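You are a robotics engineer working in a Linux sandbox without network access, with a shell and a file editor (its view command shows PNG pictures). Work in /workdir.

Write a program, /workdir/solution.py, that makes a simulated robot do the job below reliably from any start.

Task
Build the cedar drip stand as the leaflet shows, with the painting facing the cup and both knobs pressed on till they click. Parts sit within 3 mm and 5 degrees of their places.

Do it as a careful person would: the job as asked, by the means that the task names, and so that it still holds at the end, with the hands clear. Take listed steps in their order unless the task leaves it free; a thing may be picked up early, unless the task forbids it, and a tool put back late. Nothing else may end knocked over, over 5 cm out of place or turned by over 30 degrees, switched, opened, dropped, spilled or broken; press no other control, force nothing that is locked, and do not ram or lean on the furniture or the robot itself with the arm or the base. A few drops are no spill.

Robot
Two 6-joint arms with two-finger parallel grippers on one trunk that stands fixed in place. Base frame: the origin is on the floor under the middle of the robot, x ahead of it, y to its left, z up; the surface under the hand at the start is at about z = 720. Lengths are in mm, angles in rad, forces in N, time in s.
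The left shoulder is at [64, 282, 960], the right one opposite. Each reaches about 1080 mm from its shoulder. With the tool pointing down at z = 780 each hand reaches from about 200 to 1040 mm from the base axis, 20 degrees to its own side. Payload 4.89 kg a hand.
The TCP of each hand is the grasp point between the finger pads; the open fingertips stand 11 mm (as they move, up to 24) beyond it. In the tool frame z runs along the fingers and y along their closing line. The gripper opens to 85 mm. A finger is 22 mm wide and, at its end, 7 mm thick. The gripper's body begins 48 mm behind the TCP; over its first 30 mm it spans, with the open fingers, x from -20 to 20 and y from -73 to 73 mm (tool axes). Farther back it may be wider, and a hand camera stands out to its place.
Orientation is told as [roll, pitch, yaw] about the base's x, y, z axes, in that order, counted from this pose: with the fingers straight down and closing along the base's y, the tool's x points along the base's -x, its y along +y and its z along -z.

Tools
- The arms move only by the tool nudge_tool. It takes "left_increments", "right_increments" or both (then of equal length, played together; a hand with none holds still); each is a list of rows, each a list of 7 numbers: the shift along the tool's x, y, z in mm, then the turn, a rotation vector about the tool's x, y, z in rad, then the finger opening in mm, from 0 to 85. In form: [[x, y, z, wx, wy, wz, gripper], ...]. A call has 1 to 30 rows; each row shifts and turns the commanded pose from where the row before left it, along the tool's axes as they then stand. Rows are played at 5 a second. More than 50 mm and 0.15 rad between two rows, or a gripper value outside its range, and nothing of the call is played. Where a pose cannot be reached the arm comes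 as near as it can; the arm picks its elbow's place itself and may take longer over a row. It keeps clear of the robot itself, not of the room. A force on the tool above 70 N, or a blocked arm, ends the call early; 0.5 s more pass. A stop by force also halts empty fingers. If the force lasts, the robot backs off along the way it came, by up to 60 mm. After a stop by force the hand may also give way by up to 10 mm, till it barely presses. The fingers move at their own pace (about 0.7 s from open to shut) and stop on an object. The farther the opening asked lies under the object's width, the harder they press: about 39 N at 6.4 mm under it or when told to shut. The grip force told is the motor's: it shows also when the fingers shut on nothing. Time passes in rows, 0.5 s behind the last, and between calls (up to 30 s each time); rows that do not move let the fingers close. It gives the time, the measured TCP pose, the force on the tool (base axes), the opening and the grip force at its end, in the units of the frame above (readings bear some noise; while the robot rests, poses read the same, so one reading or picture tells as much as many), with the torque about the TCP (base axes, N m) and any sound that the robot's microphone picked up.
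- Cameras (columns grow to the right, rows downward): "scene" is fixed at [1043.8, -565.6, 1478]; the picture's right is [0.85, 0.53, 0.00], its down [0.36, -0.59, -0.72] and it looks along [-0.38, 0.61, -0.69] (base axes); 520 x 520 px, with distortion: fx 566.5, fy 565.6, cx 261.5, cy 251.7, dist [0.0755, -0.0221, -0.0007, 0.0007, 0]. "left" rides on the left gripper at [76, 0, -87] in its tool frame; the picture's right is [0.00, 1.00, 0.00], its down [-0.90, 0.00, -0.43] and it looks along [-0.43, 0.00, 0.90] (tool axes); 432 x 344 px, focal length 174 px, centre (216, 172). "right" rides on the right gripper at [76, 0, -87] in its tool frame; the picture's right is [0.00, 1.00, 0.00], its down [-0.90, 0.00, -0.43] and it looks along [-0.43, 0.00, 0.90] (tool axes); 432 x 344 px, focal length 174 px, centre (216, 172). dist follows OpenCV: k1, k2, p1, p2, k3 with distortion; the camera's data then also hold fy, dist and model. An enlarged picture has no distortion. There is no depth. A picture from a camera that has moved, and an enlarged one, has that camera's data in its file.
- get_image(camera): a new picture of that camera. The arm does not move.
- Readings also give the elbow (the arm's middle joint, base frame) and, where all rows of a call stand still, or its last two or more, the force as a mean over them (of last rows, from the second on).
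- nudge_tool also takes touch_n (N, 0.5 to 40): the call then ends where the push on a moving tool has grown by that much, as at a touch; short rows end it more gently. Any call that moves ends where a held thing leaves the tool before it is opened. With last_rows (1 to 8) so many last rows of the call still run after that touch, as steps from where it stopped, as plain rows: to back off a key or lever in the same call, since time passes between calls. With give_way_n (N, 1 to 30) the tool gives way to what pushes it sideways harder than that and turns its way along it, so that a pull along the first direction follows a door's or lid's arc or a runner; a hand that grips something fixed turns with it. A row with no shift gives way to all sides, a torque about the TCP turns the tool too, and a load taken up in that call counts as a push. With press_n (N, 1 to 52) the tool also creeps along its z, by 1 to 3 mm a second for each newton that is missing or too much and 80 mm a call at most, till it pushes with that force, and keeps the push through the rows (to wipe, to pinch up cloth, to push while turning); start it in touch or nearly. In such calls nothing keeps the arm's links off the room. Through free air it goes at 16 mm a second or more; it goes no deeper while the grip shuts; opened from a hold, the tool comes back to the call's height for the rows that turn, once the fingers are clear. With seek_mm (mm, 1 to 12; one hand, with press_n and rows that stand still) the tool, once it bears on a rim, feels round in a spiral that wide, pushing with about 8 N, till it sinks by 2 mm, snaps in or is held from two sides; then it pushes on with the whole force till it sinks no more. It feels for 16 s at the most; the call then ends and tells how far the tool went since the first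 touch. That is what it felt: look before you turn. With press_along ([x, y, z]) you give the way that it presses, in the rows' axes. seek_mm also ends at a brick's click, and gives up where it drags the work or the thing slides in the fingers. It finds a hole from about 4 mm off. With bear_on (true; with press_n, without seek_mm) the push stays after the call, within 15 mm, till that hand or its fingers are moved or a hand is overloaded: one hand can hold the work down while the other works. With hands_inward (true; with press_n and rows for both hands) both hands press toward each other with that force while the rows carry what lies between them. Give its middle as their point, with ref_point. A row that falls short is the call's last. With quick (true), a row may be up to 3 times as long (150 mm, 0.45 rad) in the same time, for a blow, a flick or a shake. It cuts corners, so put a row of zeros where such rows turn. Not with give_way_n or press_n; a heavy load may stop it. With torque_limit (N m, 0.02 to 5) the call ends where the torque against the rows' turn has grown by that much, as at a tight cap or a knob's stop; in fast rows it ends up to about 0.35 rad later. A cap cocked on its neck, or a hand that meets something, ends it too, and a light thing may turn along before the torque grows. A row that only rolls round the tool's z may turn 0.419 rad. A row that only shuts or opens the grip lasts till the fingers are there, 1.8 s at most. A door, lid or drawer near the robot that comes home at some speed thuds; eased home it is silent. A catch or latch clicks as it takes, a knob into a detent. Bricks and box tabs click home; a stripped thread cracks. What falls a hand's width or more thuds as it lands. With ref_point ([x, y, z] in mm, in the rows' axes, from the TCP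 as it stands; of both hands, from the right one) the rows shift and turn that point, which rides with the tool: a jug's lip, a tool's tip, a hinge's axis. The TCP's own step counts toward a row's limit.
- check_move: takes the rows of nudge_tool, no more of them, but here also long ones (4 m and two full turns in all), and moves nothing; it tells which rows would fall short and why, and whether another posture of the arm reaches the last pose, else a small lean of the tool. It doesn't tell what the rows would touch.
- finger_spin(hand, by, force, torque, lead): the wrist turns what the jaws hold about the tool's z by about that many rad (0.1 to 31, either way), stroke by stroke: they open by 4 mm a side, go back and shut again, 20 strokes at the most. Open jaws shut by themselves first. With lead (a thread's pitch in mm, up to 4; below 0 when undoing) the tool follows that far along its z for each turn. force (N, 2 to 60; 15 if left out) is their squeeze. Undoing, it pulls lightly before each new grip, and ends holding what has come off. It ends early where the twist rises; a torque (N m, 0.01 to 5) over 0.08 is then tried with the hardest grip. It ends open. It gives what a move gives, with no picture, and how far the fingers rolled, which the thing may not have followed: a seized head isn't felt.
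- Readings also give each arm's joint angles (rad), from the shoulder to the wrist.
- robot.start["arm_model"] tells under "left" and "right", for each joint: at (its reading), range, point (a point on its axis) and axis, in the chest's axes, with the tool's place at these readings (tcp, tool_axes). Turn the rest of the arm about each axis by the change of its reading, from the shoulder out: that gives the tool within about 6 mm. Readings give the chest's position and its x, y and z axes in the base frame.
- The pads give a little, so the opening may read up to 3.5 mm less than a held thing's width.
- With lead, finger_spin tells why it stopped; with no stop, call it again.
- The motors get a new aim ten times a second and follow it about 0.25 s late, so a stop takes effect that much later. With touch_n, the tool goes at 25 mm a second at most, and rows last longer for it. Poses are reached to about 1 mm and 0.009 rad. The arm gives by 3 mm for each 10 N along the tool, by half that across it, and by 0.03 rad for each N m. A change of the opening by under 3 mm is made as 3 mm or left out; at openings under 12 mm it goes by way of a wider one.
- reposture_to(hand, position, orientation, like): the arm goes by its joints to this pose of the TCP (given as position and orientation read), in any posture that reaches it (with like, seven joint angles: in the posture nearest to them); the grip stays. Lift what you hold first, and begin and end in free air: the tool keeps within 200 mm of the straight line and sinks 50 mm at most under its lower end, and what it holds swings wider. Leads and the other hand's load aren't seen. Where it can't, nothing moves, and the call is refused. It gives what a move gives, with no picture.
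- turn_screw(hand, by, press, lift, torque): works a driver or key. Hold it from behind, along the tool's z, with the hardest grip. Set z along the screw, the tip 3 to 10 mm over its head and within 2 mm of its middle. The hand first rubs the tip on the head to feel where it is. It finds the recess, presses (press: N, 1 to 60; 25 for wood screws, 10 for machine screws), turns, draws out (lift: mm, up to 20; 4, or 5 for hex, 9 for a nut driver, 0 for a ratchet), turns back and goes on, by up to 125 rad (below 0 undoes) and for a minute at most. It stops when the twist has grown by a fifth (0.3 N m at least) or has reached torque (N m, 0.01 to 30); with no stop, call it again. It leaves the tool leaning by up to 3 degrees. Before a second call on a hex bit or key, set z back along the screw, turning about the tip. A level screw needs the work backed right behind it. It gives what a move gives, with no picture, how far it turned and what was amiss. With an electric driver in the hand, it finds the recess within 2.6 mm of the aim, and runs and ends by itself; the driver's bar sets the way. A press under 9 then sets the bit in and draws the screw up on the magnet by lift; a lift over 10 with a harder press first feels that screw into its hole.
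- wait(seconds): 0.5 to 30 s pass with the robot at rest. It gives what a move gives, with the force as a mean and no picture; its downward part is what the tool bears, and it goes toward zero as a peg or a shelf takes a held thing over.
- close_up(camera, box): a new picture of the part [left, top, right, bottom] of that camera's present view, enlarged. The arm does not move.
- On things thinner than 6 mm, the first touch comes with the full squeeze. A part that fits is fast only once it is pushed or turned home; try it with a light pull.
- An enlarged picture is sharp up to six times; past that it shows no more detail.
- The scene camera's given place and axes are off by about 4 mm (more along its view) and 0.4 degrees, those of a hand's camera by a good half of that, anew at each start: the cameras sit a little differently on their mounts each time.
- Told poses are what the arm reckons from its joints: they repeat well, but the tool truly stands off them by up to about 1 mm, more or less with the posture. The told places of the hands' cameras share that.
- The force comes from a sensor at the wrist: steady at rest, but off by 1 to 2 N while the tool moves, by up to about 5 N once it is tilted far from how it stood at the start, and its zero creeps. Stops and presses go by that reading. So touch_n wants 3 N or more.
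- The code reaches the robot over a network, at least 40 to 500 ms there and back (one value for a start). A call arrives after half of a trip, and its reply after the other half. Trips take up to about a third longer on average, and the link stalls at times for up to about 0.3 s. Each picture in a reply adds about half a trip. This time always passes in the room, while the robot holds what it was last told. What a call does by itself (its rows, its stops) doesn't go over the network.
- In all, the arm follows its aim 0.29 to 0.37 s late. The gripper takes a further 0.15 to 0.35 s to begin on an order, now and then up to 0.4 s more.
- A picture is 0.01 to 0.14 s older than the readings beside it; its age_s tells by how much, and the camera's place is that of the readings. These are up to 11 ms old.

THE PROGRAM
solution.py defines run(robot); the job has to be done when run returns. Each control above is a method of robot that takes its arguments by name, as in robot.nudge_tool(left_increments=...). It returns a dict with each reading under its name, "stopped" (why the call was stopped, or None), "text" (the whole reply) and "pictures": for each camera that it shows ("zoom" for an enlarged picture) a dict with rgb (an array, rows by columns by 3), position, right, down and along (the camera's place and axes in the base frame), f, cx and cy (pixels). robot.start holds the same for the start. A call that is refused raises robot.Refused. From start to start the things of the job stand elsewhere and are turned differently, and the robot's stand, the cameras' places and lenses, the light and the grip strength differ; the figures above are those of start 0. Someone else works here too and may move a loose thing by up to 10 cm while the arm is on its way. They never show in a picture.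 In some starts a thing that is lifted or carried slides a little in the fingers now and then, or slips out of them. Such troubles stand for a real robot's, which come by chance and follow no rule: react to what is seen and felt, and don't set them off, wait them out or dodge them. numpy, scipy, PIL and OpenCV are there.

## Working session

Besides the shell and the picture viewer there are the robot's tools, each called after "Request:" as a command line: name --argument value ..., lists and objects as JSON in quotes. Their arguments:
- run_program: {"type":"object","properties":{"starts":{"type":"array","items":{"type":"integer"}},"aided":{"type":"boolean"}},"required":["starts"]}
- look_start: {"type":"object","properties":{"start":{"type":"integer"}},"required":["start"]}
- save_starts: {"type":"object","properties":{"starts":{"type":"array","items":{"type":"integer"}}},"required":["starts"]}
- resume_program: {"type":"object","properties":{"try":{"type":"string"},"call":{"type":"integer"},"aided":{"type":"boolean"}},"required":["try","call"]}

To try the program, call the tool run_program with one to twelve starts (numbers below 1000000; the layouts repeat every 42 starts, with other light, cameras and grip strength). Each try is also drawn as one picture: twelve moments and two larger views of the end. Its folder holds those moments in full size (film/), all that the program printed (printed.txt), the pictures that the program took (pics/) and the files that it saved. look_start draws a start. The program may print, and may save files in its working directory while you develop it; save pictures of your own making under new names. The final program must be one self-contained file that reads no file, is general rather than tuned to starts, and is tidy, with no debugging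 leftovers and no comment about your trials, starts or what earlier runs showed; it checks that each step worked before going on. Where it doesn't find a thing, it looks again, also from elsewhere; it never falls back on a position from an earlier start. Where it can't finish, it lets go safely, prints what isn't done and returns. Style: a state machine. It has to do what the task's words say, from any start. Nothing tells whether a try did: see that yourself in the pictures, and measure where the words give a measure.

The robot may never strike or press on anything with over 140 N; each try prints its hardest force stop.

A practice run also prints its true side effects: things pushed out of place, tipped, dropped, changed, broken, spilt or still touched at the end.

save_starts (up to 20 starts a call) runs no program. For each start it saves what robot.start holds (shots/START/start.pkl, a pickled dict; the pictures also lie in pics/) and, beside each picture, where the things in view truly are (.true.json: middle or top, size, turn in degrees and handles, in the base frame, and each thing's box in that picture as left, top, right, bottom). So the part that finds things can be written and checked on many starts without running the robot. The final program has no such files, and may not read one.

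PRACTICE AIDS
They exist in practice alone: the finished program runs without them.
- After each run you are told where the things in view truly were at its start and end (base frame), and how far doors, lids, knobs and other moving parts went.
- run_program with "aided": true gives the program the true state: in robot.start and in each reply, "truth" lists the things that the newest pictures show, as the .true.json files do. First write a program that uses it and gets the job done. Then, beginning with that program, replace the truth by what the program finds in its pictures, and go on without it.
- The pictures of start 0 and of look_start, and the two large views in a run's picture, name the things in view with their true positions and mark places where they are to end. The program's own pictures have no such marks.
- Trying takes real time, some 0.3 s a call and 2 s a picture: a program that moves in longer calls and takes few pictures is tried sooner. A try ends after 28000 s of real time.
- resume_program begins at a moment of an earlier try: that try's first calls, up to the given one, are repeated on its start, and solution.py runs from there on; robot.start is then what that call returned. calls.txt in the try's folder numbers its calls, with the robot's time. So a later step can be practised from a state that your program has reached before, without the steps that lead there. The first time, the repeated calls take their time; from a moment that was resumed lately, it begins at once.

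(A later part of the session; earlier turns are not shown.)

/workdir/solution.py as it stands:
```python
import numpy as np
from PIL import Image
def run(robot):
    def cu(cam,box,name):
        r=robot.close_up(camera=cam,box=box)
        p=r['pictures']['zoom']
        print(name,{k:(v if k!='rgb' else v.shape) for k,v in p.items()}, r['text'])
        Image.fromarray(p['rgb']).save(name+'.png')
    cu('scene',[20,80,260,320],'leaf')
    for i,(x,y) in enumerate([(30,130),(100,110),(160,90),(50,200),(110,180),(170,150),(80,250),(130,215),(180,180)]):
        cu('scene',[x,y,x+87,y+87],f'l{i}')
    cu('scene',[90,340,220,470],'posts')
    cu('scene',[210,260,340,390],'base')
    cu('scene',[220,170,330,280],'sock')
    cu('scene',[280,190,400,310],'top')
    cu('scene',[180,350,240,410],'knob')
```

Request:
run_program --starts '[6]'

```text
start 6: the program ran to its end; ended at 8 s after 15 calls; force stops 0; side effects: none; picture: runs/003_start6/film.png
truly, at the start (base frame, mm): cedar stand base middle [856.0, 29.0, 732.0], turned 90.0 degrees; grooved post middle [794.0, -301.0, 756.0], turned 88.0 degrees; grooved post middle [796.0, -238.0, 756.0], turned 88.0 degrees; painted panel middle [728.0, -147.0, 788.0], turned 178.0 degrees; little blue cup middle [726.0, 504.0, 749.0], turned -127.0 degrees; cedar top board middle [870.0, 269.0, 747.0], turned 88.0 degrees; new coffee sock middle [709.0, 234.0, 786.0], turned 178.0 degrees; dark knob middle [845.0, -161.0, 740.0], turned 8.0 degrees; dark knob middle [680.0, -77.0, 732.0], turned 77.0 degrees; sock board middle [800.0, 271.0, 769.0], turned 88.0 degrees; drip stand leaflet middle [542.0, 33.0, 853.0], turned 88.0 degrees; post board middle [786.0, -219.0, 735.0], turned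 88.0 degrees
truly, at the end (base frame, mm): cedar stand base middle [856.0, 29.0, 732.0], turned 90.0 degrees; grooved post middle [794.0, -301.0, 756.0], turned 88.0 degrees; grooved post middle [796.0, -238.0, 756.0], turned 88.0 degrees; painted panel middle [728.0, -147.0, 788.0], turned 178.0 degrees; little blue cup middle [726.0, 504.0, 749.0], turned -127.0 degrees; cedar top board middle [870.0, 269.0, 747.0], turned 88.0 degrees; new coffee sock middle [709.0, 234.0, 786.0], turned 178.0 degrees; dark knob middle [845.0, -161.0, 740.0], turned 8.0 degrees; dark knob middle [680.0, -77.0, 732.0], turned 77.0 degrees; sock board middle [800.0, 271.0, 769.0], turned 88.0 degrees; drip stand leaflet middle [542.0, 33.0, 853.0], turned 88.0 degrees; post board middle [786.0, -219.0, 735.0], turned 88.0 degrees
gb': (520, 520, 3)} 5.99 times; it has an f, cx and cy of its own
l6 {'position': array([1170.6, -442.4, 1552. ]), 'right': array([0.8036, 0.5952, 0.    ]), 'down': array([ 0.4497, -0.6072, -0.6551]), 'along': array([-0.3899,  0.5264, -0.7555]), 'f': 2985.4, 'cx': 1080.7, 'cy': 10.2, 'age_s': 0.04, 'rgb': (520, 520, 3)} 5.99 times; it has an f, cx and cy of its own
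l7 {'position': array([1170.6, -442.4, 1552. ]), 'right': array([0.8036, 0.5952, 0.    ]), 'down': array([ 0.4497, -0.6072, -0.6551]), 'along': array([-0.3899,  0.5264, -0.7555]), 'f': 2977.0, 'cx': 783.6, 'cy': 219.3, 'age_s': 0.039, 'rgb': (520, 520, 3)} 5.97 times; it has an f, cx and cy of its own
l8 {'position': array([1170.6, -442.4, 1552. ]), 'right': array([0.8036, 0.5952, 0.    ]), 'down': array([ 0.4497, -0.6072, -0.6551]), 'along': array([-0.3899,  0.5264, -0.7555]), 'f': 2979.8, 'cx': 486.6, 'cy': 428.3, 'age_s': 0.045, 'rgb': (520, 520, 3)} 5.98 times; it has an f, cx and cy of its own
posts {'position': array([1170.6, -442.4, 1552. ]), 'right': array([0.8036, 0.5952, 0.    ]), 'down': array([ 0.4497, -0.6072, -0.6551]), 'along': array([-0.3899,  0.5264, -0.7555]), 'f': 2011.1, 'cx': 685.3, 'cy': -352.5, 'age_s': 0.017, 'rgb': (520, 520, 3)} 4.03 times; it has an f, cx and cy of its own
base {'position': array([1170.6, -442.4, 1552. ]), 'right': array([0.8036, 0.5952, 0.    ]), 'down': array([ 0.4497, -0.6072, -0.6551]), 'along': array([-0.3899,  0.5264, -0.7555]), 'f': 1997.2, 'cx': 206.2, 'cy': -32.8, 'age_s': 0.04, 'rgb': (520, 520, 3)} 4.01 times; it has an f, cx and cy of its own
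sock {'position': array([1170.6, -442.4, 1552. ]), 'right': array([0.8036, 0.5952, 0.    ]), 'down': array([ 0.4497, -0.6072, -0.6551]), 'along': array([-0.3899,  0.5264, -0.7555]), 'f': 2355.9, 'cx': 196.3, 'cy': 385.8, 'age_s': 0.039, 'rgb': (520, 520, 3)} 4.73 times; it has an f, cx and cy of its own
top {'position': array([1170.6, -442.4, 1552. ]), 'right': array([0.8036, 0.5952, 0.    ]), 'down': array([ 0.4497, -0.6072, -0.6551]), 'along': array([-0.3899,  0.5264, -0.7555]), 'f': 2158.1, 'cx': -78.0, 'cy': 267.2, 'age_s': 0.041, 'rgb': (520, 520, 3)} 4.33 times; it has an f, cx and cy of its own
knob {'position': array([1170.6, -442.4, 1552. ]), 'right': array([0.8036, 0.5952, 0.    ]), 'down': array([ 0.4497, -0.6072, -0.6551]), 'along': array([-0.3899,  0.5264, -0.7555]), 'f': 4336.9, 'cx': 706.1, 'cy': -851.8, 'age_s': 0.017, 'rgb': (520, 520, 3)} 8.70 times; it has an f, cx and cy of its own
```

```bash
cd /workdir; ls -R runs/003_start6 | head -80; cat > mont.py <<'E'
import sys
from PIL import Image
out=sys.argv[1]; n=int(sys.argv[2]); ims=[Image.open(p).convert('RGB') for p in sys.argv[3:]]
w=max(i.width for i in ims);h=max(i.height for i in ims)
W=Image.new('RGB',(w*n,h*((len(ims)+n-1)//n)))
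for i,im in enumerate(ims): W.paste(im,(w*(i%n),h*(i//n)))
W.save(out)
E
python3 mont.py pics/m.png 3 $(find runs/003_start6 -name 'l[0-8].png'|sort); python3 mont.py pics/m2.png 3 $(find runs/003_start6 -name 'leaf.png' -o -name posts.png -o -name base.png -o -name sock.png -o -name top.png -o -name knob.png)
```

```text
runs/003_start6:
base.png
calls.txt
film
film.png
knob.png
l0.png
l1.png
l2.png
l3.png
l4.png
l5.png
l6.png
l7.png
l8.png
leaf.png
pics
posts.png
printed.txt
sock.png
solution.py
top.png

runs/003_start6/film:
00_0s.png
01_0s.png
02_0s.png
03_5s.png
04_5s.png
05_5s.png
06_5s.png
07_5s.png
08_5s.png
09_8s.png
10_8s.png
11_8s.png

runs/003_start6/pics:
000_left.json
000_left.png
000_right.json
000_right.png
000_scene.json
000_scene.png
001_zoom.json
001_zoom.png
002_zoom.json
002_zoom.png
003_zoom.json
003_zoom.png
004_zoom.json
004_zoom.png
005_zoom.json
005_zoom.png
006_zoom.json
006_zoom.png
007_zoom.json
007_zoom.png
008_zoom.json
008_zoom.png
009_zoom.json
009_zoom.png
010_zoom.json
010_zoom.png
012_zoom.json
012_zoom.png
013_zoom.json
013_zoom.png
014_zoom.json
014_zoom.png
015_zoom.json
015_zoom.png
016_zoom.json
016_zoom.png
```

View /workdir/pics/m.png

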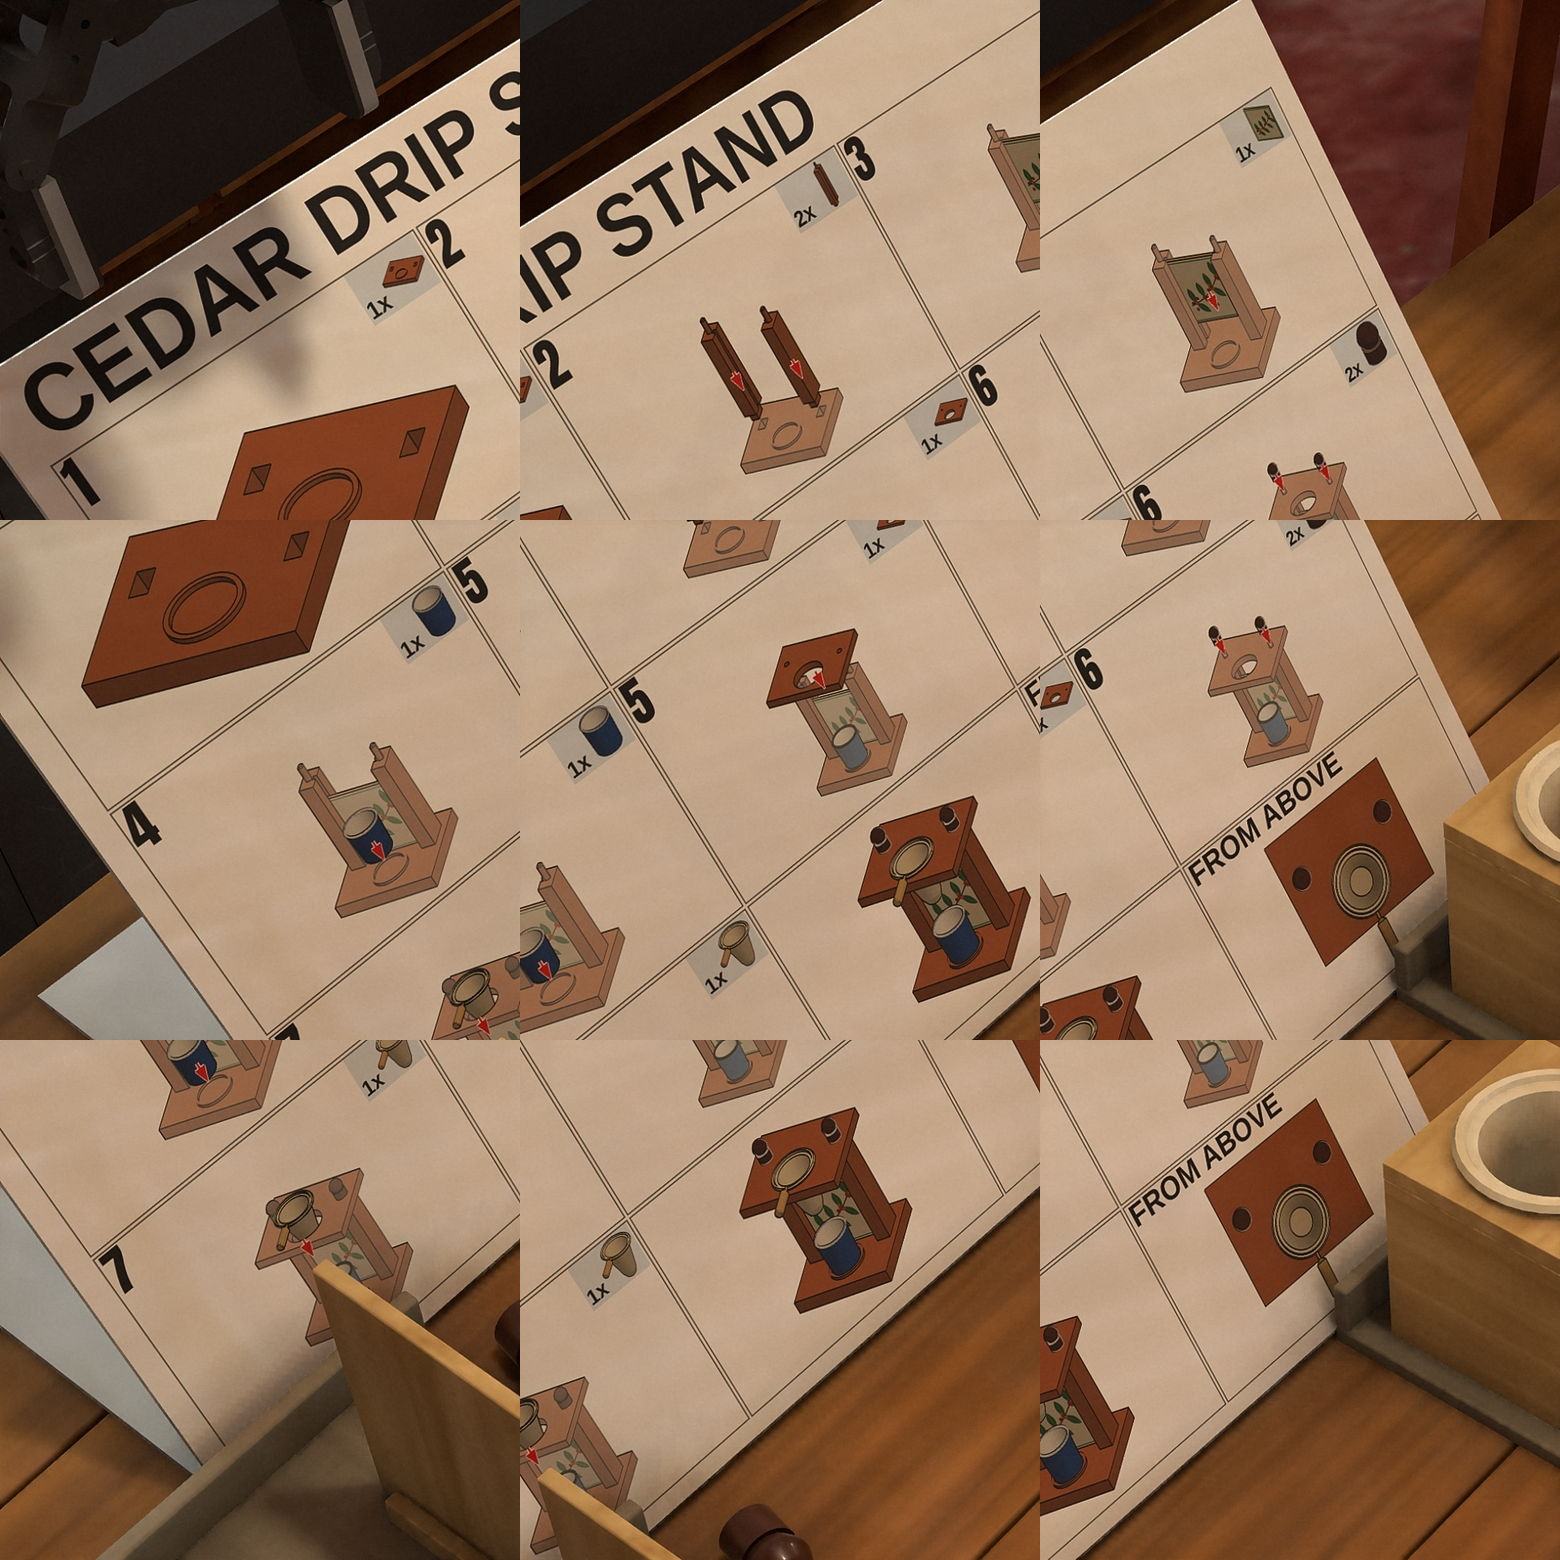

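View /workdir/pics/m2.png

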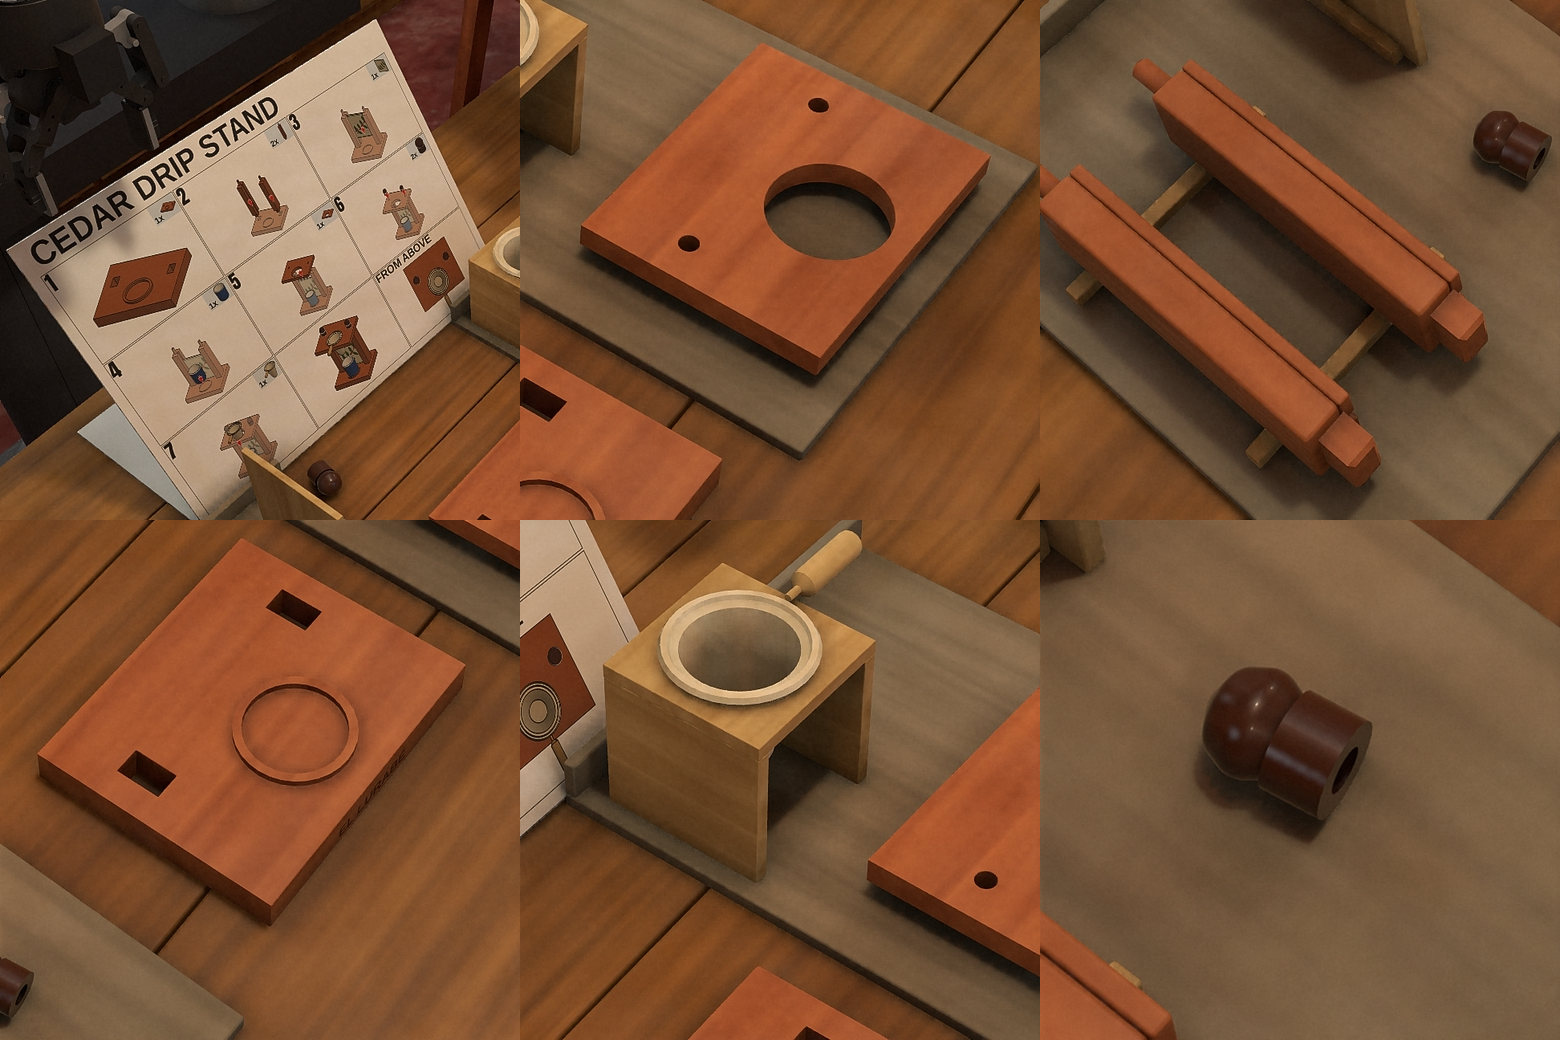

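```bash
cd /workdir; mkdir -p dev; cat > dev/probe_core.py <<'E'
import numpy as np, pickle
from PIL import Image
from scipy.spatial.transform import Rotation as Rot
R0=np.diag([-1.,1,-1])
def rv(v): return Rot.from_rotvec(np.asarray(v,float)).as_matrix()
def rpy2R(o): return Rot.from_euler('xyz',o).as_matrix()@R0
def Rz(a): return rv([0,0,np.radians(a)])
def Ry(a): return rv([0,np.radians(a),0])
def Rx(a): return rv([np.radians(a),0,0])
CAM=np.array([76.,0,-87]); ALONG=np.array([-.43,0,.903])
class P:
    def __init__(s,robot):
        s.r=robot; s.last=dict(robot.start); s.g={'left':85,'right':85}; s.log=[]
    def pose(s,h): return np.array(s.last[h+'_position'],float),rpy2R(s.last[h+'_orientation'])
    def upd(s,r):
        s.last.update({k:v for k,v in r.items() if k not in('pictures',)}); return r
    def move(s,h,p=None,R=None,g=None,step=40,ang=.12,**kw):
        p0,Ra=s.pose(h)
        p=p0 if p is None else np.array(p,float); R=Ra if R is None else R
        if g is not None: s.g[h]=g
        w=Rot.from_matrix(Ra.T@R).as_rotvec()
        n=max(1,int(np.ceil(max(np.linalg.norm(p-p0)/step,np.linalg.norm(w)/ang))))
        rows=[list(map(float,list((Ra@rv(w*i/n)).T@(p-p0)/n)+list(w/n)+[s.g[h]])) for i in range(n)]
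        for i in range(0,n,30):
            r=s.upd(s.r.nudge_tool(**{h+'_increments':rows[i:i+30]},**kw))
            if r['stopped']: print('STOP',r['stopped']); break
        q,Rq=s.pose(h)
        print(h,'->',p.round(1),'err',(q-p).round(1),np.degrees(Rot.from_matrix(Rq@R.T).as_rotvec()).round(2),'F',r[h+'_ft_force'],'g',r[h+'_opening'],r[h+'_finger_force'],list(r['pictures']))
        return r
    def aim(s,h,target,R,d):
        s.move(h,np.array(target)-R@(CAM+ALONG*d),R)
    def shot(s,h,name,target=None,half=None):
        if target is None:
            r=s.r.get_image(camera=h); pic=r['pictures'][h]
        else:
            if h=='scene':
                c=s.r.start['pictures']['scene']; v=np.array(target)-c['position']; x,y,z=v@c['right'],v@c['down'],v@c['along']; f,cx,cy,W,H=c['f'],c['cx'],c['cy'],520,520
            else:
                p,R=s.pose(h); v=R.T@(np.array(target)-p)-CAM
                x,y,z=v[1],v@[-.903,0,-.43],v@ALONG; f,cx,cy,W,H=174.5,216,172,432,344
            u,w=cx+f*x/z,cy+f*y/z; a=max(f*half/z,W/12); b=a*H/W
            u=np.clip(u,a,W-a); w=np.clip(w,b,H-b)
            r=s.r.close_up(camera=h,box=[float(u-a),float(w-b),float(u+a),float(w+b)]); pic=r['pictures']['zoom']
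        Image.fromarray(pic['rgb']).save(name+'.png')
        pickle.dump(dict(pic=pic,last={k:v for k,v in s.last.items()}),open(name+'.pkl','wb'))
        return pic
E
cat dev/probe_core.py - > solution.py <<'E'
def run(robot):
    p=P(robot)
    h='right'
    # start 0
    p.move('left',[600,420,1020])
    p.move(h,[700,-260,1000])
    R=Ry(25.4)@R0
    p.aim(h,[695,-260,776],R,230)
    p.shot(h,'a0')
    p.shot(h,'a1',[695,-260,776],125)
    p.aim(h,[780,-260,776],R,200)
    p.shot(h,'a2',[780,-260,776],55)
    p.aim(h,[610,-260,776],R,200)
    p.shot(h,'a3',[610,-260,776],55)
    R=Ry(-20)@R0
    p.aim(h,[610,-260,760],R,220)
    p.shot(h,'a4',[610,-260,760],55)
    p.move(h,[700,-260,950],R0)
    R=Rz(90)@Ry(-25)@R0
    p.aim(h,[695,-292,760],R,220)
    p.shot(h,'a5',[695,-292,760],125)
    p.shot(h,'a6',[780,-292,760],45)
    p.shot(h,'a7',[610,-292,760],45)
    p.move(h,[700,-260,950],R0)
    p.move(h,[740,-260,950],Rz(-90)@R0)
    R=Rz(-90)@Ry(-25)@R0
    p.aim(h,[715,-229,760],R,260)
    p.shot(h,'a8',[695,-229,760],125)
    p.shot(h,'a9',[780,-229,760],45)
    p.move(h,[740,-260,950],Rz(-170)@R0)
    R=Rz(-170)@Ry(-15)@R0
    p.aim(h,[790,-260,760],R,200)
    p.shot(h,'b0',[790,-260,760],55)
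    p.move(h,[740,-260,1000],Rz(-90)@R0)
    p.move(h,[700,-100,1000],R0)
    R=Ry(25.4)@R0
    p.aim(h,[661,38,744],R,260)
    p.shot(h,'b1',[661,38,744],120)
    p.move(h,[700,-300,1000],R0)
    h='left'
    p.aim(h,[755,280,754],R,240)
    p.shot(h,'b2',[755,280,754],110)
    p.aim(h,[595,241,830],R,220)
    p.shot(h,'b3',[595,250,830],90)
    p.aim(h,[500,476,778],R,200)
    p.shot(h,'b4',[500,476,778],50)
    p.move(h,[600,400,1000],R0)
    R=Rz(-90)@Ry(-25)@R0
    p.move(h,[600,400,1000],Rz(-90)@R0)
    p.aim(h,[595,241,800],R,300)
    p.shot(h,'b5',[595,250,800],90)
    p.shot(h,'b6',[755,280,750],110)
    p.shot(h,'b7',[625,-140,790],110)
E
```

```text
(no output)
```

Request:
run_program --starts '[0]'

```text
start 0: the program ran to its end; ended at 60 s after 41 calls; force stops 0; side effects: none; picture: runs/004_start0/film.png
truly, at the start (base frame, mm): cedar stand base middle [661.0, 38.0, 732.0], turned 7.0 degrees; grooved post middle [695.0, -292.0, 756.0], turned 90.0 degrees; grooved post middle [695.0, -229.0, 756.0], turned 90.0 degrees; painted panel middle [625.0, -140.0, 788.0], turned 180.0 degrees; little blue cup middle [500.0, 476.0, 749.0], turned 136.0 degrees; cedar top board middle [755.0, 280.0, 747.0], turned 90.0 degrees; new coffee sock middle [595.0, 241.0, 786.0], turned 180.0 degrees; dark knob middle [755.0, -152.0, 740.0], turned -129.0 degrees; dark knob middle [826.0, -40.0, 732.0], turned 36.0 degrees; drip stand leaflet middle [434.0, 35.0, 853.0], turned 90.0 degrees; sock board middle [685.0, 280.0, 769.0], turned 90.0 degrees; post board middle [685.0, -210.0, 735.0], turned 90.0 degrees; white collecting cup middle [385.0, -445.0, 745.0], turned 90.0 degrees
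truly, at the end (base frame, mm): cedar stand base middle [661.0, 38.0, 732.0], turned 7.0 degrees; grooved post middle [695.0, -292.0, 756.0], turned 90.0 degrees; grooved post middle [695.0, -229.0, 756.0], turned 90.0 degrees; painted panel middle [625.0, -140.0, 788.0], turned 180.0 degrees; little blue cup middle [500.0, 476.0, 749.0], turned 136.0 degrees; cedar top board middle [755.0, 280.0, 747.0], turned 90.0 degrees; new coffee sock middle [595.0, 241.0, 786.0], turned 180.0 degrees; dark knob middle [755.0, -152.0, 740.0], turned -129.0 degrees; dark knob middle [826.0, -40.0, 732.0], turned 36.0 degrees; sock board middle [685.0, 280.0, 769.0], turned 90.0 degrees; post board middle [685.0, -210.0, 735.0], turned 90.0 degrees; drip stand leaflet middle [434.0, 35.0, 853.0], turned 90.0 degrees
truly, parts that move: corn mill crank turns from 0 (shut) to 360 (open) degrees: -0 at the start, -0 to -0 on the way, -0 at the end
left -> [ 600.  420. 1020.] err [-0.3  0.8  0.3] [-0.23 -0.11 -0.  ] F [0.4, 0.2, -0.4] g 85.2 0.0 []
right -> [ 700. -260. 1000.] err [ 0.5  0.  -0.2] [ 0.    0.11 -0.  ] F [-0.4, 0.3, -0.7] g 85.2 0.1 []
right -> [ 726.1 -260.   894.8] err [-0.1  0.3  0.1] [-0.16 -0.02 -0.04] F [-1.5, 0.7, -1.7] g 85.2 0.0 []
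right -> [ 811.1 -260.   864.8] err [0.3 0.4 0.2] [-0.1  -0.02 -0.07] F [-1.0, 0.2, -2.0] g 85.2 0.1 []
right -> [ 641.1 -260.   864.8] err [-0.7 -0.9 -0. ] [ 0.1  -0.08 -0.05] F [-0.6, 0.2, -2.0] g 85.2 0.1 []
right -> [ 554.3 -260.   858.6] err [-0.  -0.6 -0.4] [-0.    0.12  0.11] F [1.2, -0.4, 1.5] g 85.2 0.1 []
right -> [ 700. -260.  950.] err [0.3 0.9 0.9] [-0.23 -0.11 -0.  ] F [-0.5, -0.1, -0.6] g 85.2 0.1 []
right -> [ 695.  -356.   853.3] err [-0.2  0.2 -0.7] [ 0.27  0.21 -0.01] F [1.5, -0.6, 0.1] g 85.2 0.0 []
right -> [ 700. -260.  950.] err [-0.4 -0.3  0.2] [ 0.29 -0.23 -0.11] F [-0.6, -0.1, -0.2] g 85.2 0.1 []
right -> [ 740. -260.  950.] err [0.2 0.3 0.2] [-0.    0.23  0.16] F [0.2, 0.1, 0.2] g 85.2 0.1 []
right -> [ 715.  -134.1  878.8] err [-0.2 -0.1 -0.5] [-0.33 -0.36 -0.01] F [-1.5, -0.2, -0.3] g 85.2 0.0 []
right -> [ 740. -260.  950.] err [ 0.2 -0.3 -1. ] [0.21 0.44 0.12] F [-0.1, 0.0, 0.1] g 85.2 0.1 []
right -> [ 823.4 -254.1  847.8] err [0.1 0.5 1.5] [-0.24 -0.21  0.08] F [-0.8, 0.2, -0.4] g 85.2 0.1 []
right -> [ 740. -260. 1000.] err [ 0.3 -0.9 -0.2] [ 0.17 -0.23 -0.18] F [0.4, -0.3, -0.8] g 85.2 0.1 []
right -> [ 700. -100. 1000.] err [0.3 0.2 0.5] [-0.11 -0.    0.11] F [-0.8, -1.0, -0.1] g 85.2 0.1 []
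right -> [692.   38.  892.9] err [-1.1  0.5  0. ] [ 0.   -0.19  0.06] F [-1.3, 0.5, -1.7] g 85.2 0.0 []
right -> [ 700. -300. 1000.] err [ 0.2 -0.6 -0.4] [-0.06  0.29 -0.11] F [-0.5, 0.7, -0.5] g 85.2 0.0 []
left -> [786.1 280.  882.8] err [-0.1  0.   0.2] [-0.1  -0.19 -0.18] F [-1.2, 1.0, 0.7] g 85.2 0.1 []
left -> [626.1 241.  938.8] err [ 0.  -0.3  0.1] [ 0.16 -0.02  0.33] F [-1.9, 0.9, 0.7] g 85.2 0.1 []
left -> [531.1 476.  866.8] err [0.3 0.7 0.5] [-0.36  0.1   0.  ] F [-1.1, 0.2, -0.2] g 85.2 0.1 []
left -> [ 600.  400. 1000.] err [ 0.5 -1.6 -0.3] [ 0.29  0.11 -0.11] F [-0.3, 0.1, -0.7] g 85.2 0.1 []
left -> [ 600.  400. 1000.] err [-0.3 -0.3  0. ] [ 0.06 -0.17 -0.07] F [-0.5, 0.4, -0.3] g 85.2 0.1 []
left -> [595.  366.8 944.3] err [ 0.5  0.5 -0.1] [0.08 0.21 0.29] F [-0.6, 0.7, 0.4] g 85.2 0.1 []
```

```bash
cd /workdir; python3 mont.py pics/m.png 4 runs/004_start0/a?.png runs/004_start0/b0.png;  python3 mont.py pics/m2.png 4 runs/004_start0/b[1-7].png; head -c 1200 runs/004_start0/calls.txt
```

```text
1 1.5 s nudge_tool
2 3.5 s nudge_tool
3 5.1 s nudge_tool
4 5.2 s get_image
5 5.6 s close_up
6 7.1 s nudge_tool
7 7.3 s close_up
8 9.2 s nudge_tool
9 9.4 s close_up
10 11.7 s nudge_tool
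11 11.9 s close_up
12 13.8 s nudge_tool
13 17.4 s nudge_tool
14 17.5 s close_up
15 17.9 s close_up
16 18.2 s close_up
17 21.9 s nudge_tool
18 25.5 s nudge_tool
19 27.1 s nudge_tool
20 27.2 s close_up
21 27.6 s close_up
22 31.1 s nudge_tool
23 32.7 s nudge_tool
24 32.8 s close_up
25 36.2 s nudge_tool
26 39.7 s nudge_tool
27 41.5 s nudge_tool
28 41.7 s close_up
29 44.6 s nudge_tool
30 46.8 s nudge_tool
31 46.9 s close_up
32 48.9 s nudge_tool
33 49.0 s close_up
34 51.4 s nudge_tool
35 51.5 s close_up
36 53.5 s nudge_tool
37 57.0 s nudge_tool
38 58.8 s nudge_tool
39 58.9 s close_up
40 59.2 s close_up
41 59.6 s close_up
```

View /workdir/pics/m.png

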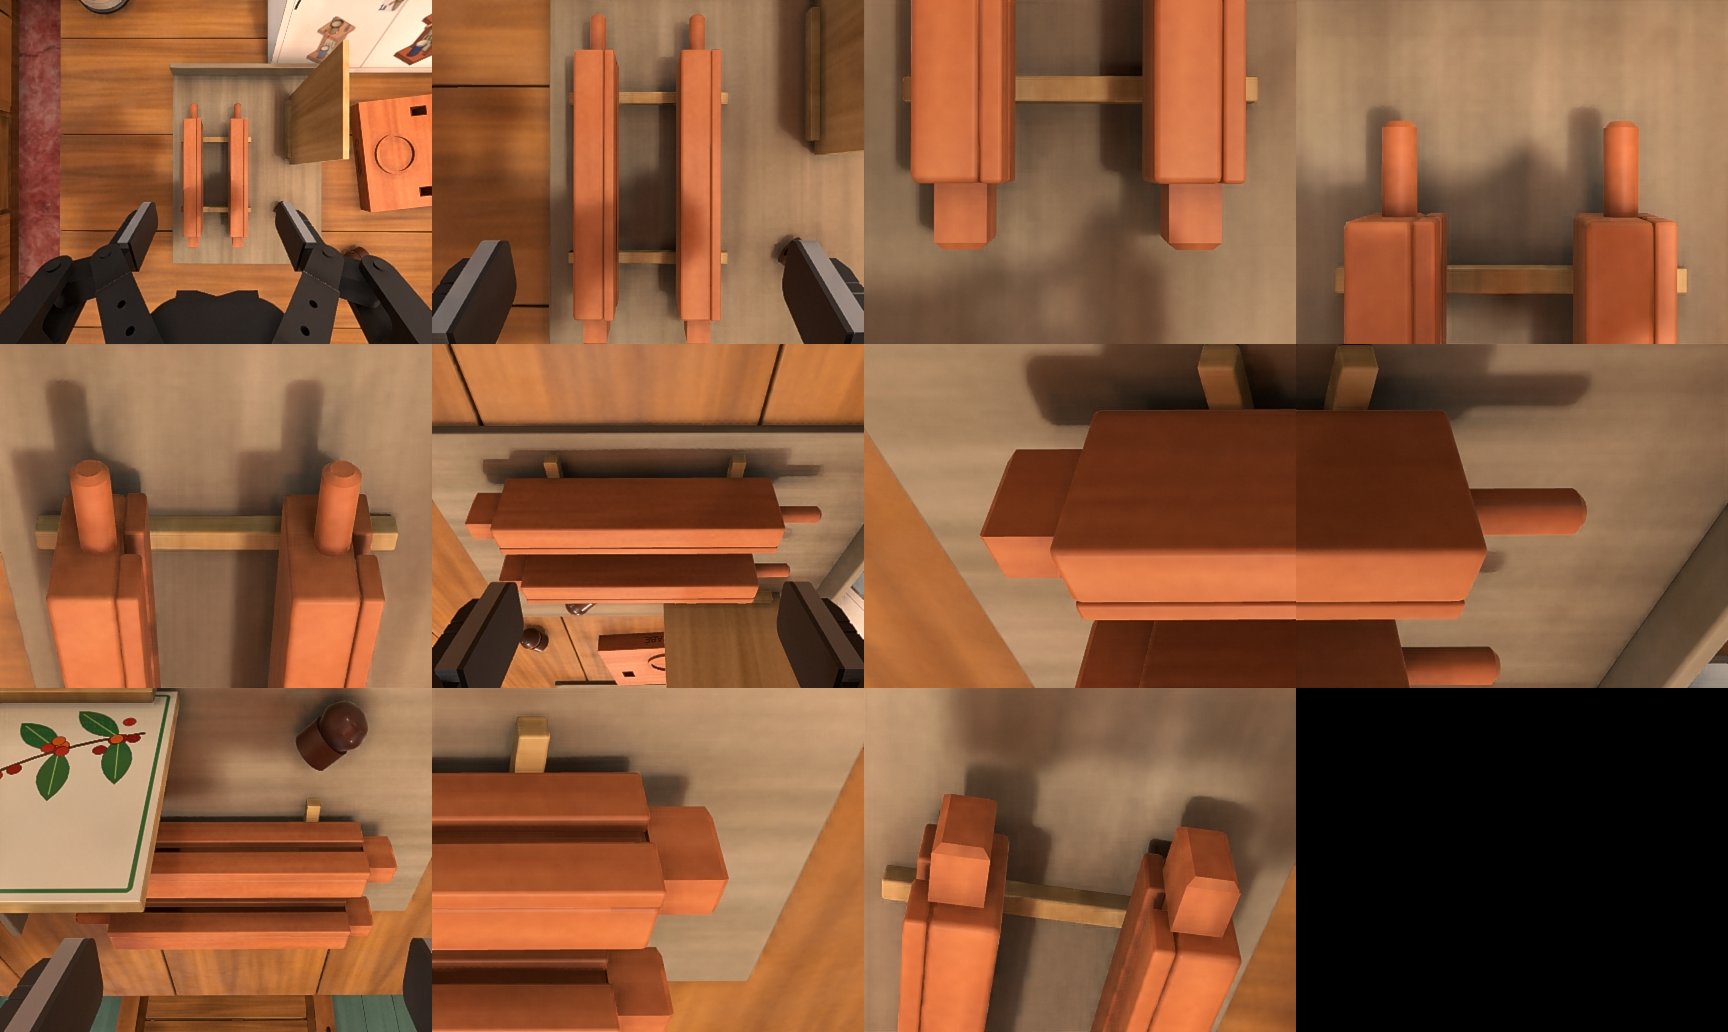

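View /workdir/pics/m2.png

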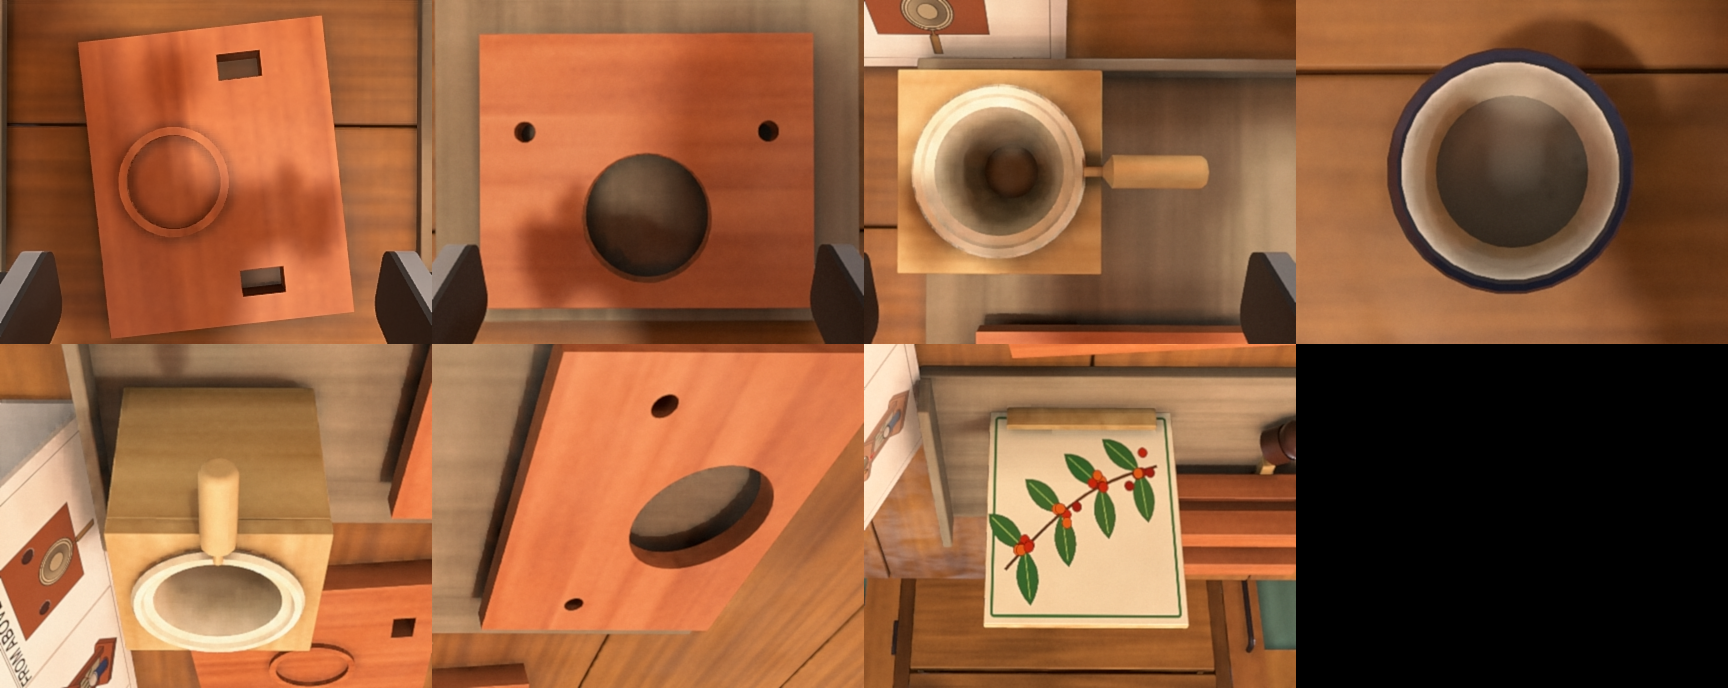

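```bash
cd /workdir; cat > dev/mounts.py <<'E'
import pickle,numpy as np,sys
sys.path.insert(0,'dev')
from probe_core import *
np.set_printoptions(suppress=True,precision=2,linewidth=160)
crops=[]
for s in range(20):
    st=pickle.load(open(f'shots/{s}/start.pkl','rb'))
    o=[]
    for h in('left','right'):
        c=st['pictures'][h]; R=rpy2R(st[h+'_orientation']); p=np.array(st[h+'_position'])
        C=R.T@np.array([c['right'],c['down'],c['along']]).T
        a=np.arctan2(.43,.903)
        N=np.array([[0,1,0],[-np.cos(a),0,-np.sin(a)],[-np.sin(a),0,np.cos(a)]]).T
        o+=[R.T@(c['position']-p),np.degrees(Rot.from_matrix(N.T@C).as_rotvec()),c['f']]
        if h=='right' and s<12: crops.append(c['rgb'][190:344,100:340])
    print(s,*o, st['pictures']['scene']['position'],st['pictures']['scene']['f'],st['chest position'],st['arm_model']['left']['point'][0])
Image.fromarray(np.vstack([np.hstack(crops[i:i+4]) for i in (0,4,8)])).save('pics/m.png')
E
python3 dev/mounts.py
```

```text
0 [ 76.6   0.  -87.2] [-0.02  0.02  0.1 ] 174.5 [ 75.03   0.17 -86.55] [0.01 0.08 0.02] 174.5 [1043.8 -565.6 1478. ] 566.5 [-0.1, -0.2, 959.9] [60.0, 420.0, 0.0]
1 [ 75.7  -0.9 -87.4] [0.01 0.02 0.07] 174.5 [ 75.8    0.59 -86.2 ] [0.03 0.06 0.08] 174.5 [1190.7 -522.  1358.9] 610.9 [-0.0, 0.1, 960.1] [60.0, 420.0, 0.0]
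2 [ 76.1   1.  -86.9] [0.03 0.01 0.03] 174.5 [ 75.1  -0.8 -86.4] [0.01 0.01 0.04] 174.5 [1288.4  755.7 1701.1] 708.7 [0.0, 0.1, 959.9] [60.0, 420.0, 0.0]
3 [ 75.    -0.37 -87.2 ] [ 0.03  0.02 -0.01] 174.5 [ 76.2   0.  -86.6] [-0.01  0.01 -0.01] 174.5 [1318.3  728.7 1377.3] 440.3 [0.0, 0.1, 960.1] [60.0, 420.0, 0.0]
4 [ 74.97  -0.5  -87.25] [-0.01  0.05 -0.03] 174.5 [ 76.2    0.07 -86.4 ] [0.03 0.01 0.02] 174.5 [1295.8  580.4 1462.2] 424.8 [-0.1, 0.1, 959.9] [60.0, 420.0, 0.0]
5 [ 74.2   0.4 -87.1] [-0.02 -0.07 -0.05] 174.5 [ 76.2  -0.6 -86.5] [ 0.02 -0.05 -0.05] 174.5 [1087.3  438.2 1591.2] 426.0 [0.0, -0.0, 960.0] [60.0, 420.0, 0.0]
6 [ 75.6   1.1 -87.1] [-0.04 -0.06 -0.05] 174.5 [ 76.   -0.7 -86.5] [-0.08 -0.01  0.03] 174.5 [1170.6 -442.4 1552. ] 498.5 [0.0, 0.0, 960.2] [60.0, 420.0, 0.0]
7 [ 76.4  -0.9 -86.5] [ 0.01 -0.    0.04] 174.5 [ 76.     0.48 -86.3 ] [0.   0.07 0.01] 174.5 [1289.2  461.6 1461.2] 452.1 [0.0, 0.1, 960.2] [60.0, 420.0, 0.0]
8 [ 74.67   0.05 -87.25] [ 0.04  0.06 -0.  ] 174.5 [ 76.33  -0.27 -86.35] [0.07 0.03 0.01] 174.5 [1214.9  590.9 1524.6] 454.1 [-0.0, 0.1, 960.1] [60.0, 420.0, 0.0]
9 [ 75.4   -0.93 -87.2 ] [-0.14  0.08  0.05] 174.5 [ 75.9   0.5 -86.6] [-0.09 -0.03  0.06] 174.5 [1147.9  512.9 1569.1] 480.0 [-0.0, -0.1, 960.0] [60.0, 420.0, 0.0]
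10 [ 76.   -1.6 -87.1] [-0.14 -0.09 -0.01] 174.5 [ 75.63   0.8  -86.75] [-0.12 -0.09  0.04] 174.5 [1054.7 -665.4 1384.8] 567.8 [-0.0, 0.1, 959.9] [60.0, 420.0, 0.0]
11 [ 74.9  -0.6 -87.5] [-0.02  0.08 -0.01] 174.5 [ 76.33   0.21 -86.45] [-0.06  0.08 -0.03] 174.5 [1323.9  762.4 1877.5] 598.5 [0.0, -0.1, 960.1] [60.0, 420.0, 0.0]
12 [ 75.1   -0.62 -86.9 ] [ 0.13 -0.   -0.03] 174.5 [ 76.3   0.4 -86.8] [ 0.06 -0.07 -0.03] 174.5 [1123.2  530.1 1452.2] 510.8 [0.0, 0.2, 960.1] [60.0, 420.0, 0.0]
13 [ 75.78  -1.12 -87.05] [-0.02  0.05  0.03] 174.5 [ 75.6    0.63 -86.5 ] [0.01 0.07 0.01] 174.5 [1158.4  581.8 1343.4] 491.8 [-0.1, 0.0, 959.9] [60.0, 420.0, 0.0]
14 [ 76.11  -0.55 -86.98] [-0.13  0.09 -0.  ] 174.5 [ 75.7    0.45 -86.8 ] [-0.13  0.08 -0.05] 174.5 [1124.8  380.9 1609.5] 479.6 [0.0, -0.1, 959.9] [60.0, 420.0, 0.0]
15 [ 75.    0.7 -86.9] [-0.   -0.02  0.12] 174.5 [ 75.9  -0.4 -86.5] [-0.05 -0.01  0.07] 174.5 [1239.3 -521.2 1830.3] 708.7 [-0.0, 0.0, 960.1] [60.0, 420.0, 0.0]
16 [ 74.6   0.7 -87.1] [-0.04 -0.07  0.07] 174.5 [ 76.23  -0.16 -86.75] [ 0.01 -0.05  0.01] 174.5 [1268.1 -572.5 1396.4] 527.6 [0.1, 0.1, 960.2] [60.0, 420.0, 0.0]
17 [ 74.9  -0.9 -87.2] [-0.03 -0.   -0.01] 174.5 [ 75.9   0.3 -86.9] [-0.04 -0.02  0.  ] 174.5 [ 991.4 -903.  1484.6] 538.1 [0.1, -0.1, 960.2] [60.0, 420.0, 0.0]
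18 [ 75.83   0.9  -87.05] [-0.11  0.02  0.01] 174.5 [ 75.57  -0.5  -86.55] [-0.19 -0.02  0.05] 174.5 [1113.2  645.3 1413.1] 533.8 [-0.2, 0.0, 960.0] [60.0, 420.0, 0.0]
19 [ 74.5   0.3 -87.1] [-0.03 -0.02 -0.04] 174.5 [ 76.3   0.1 -86.4] [-0.    0.   -0.04] 174.5 [1139.1 -744.9 1387.9] 572.5 [0.0, 0.0, 960.0] [60.0, 420.0, 0.0]
```

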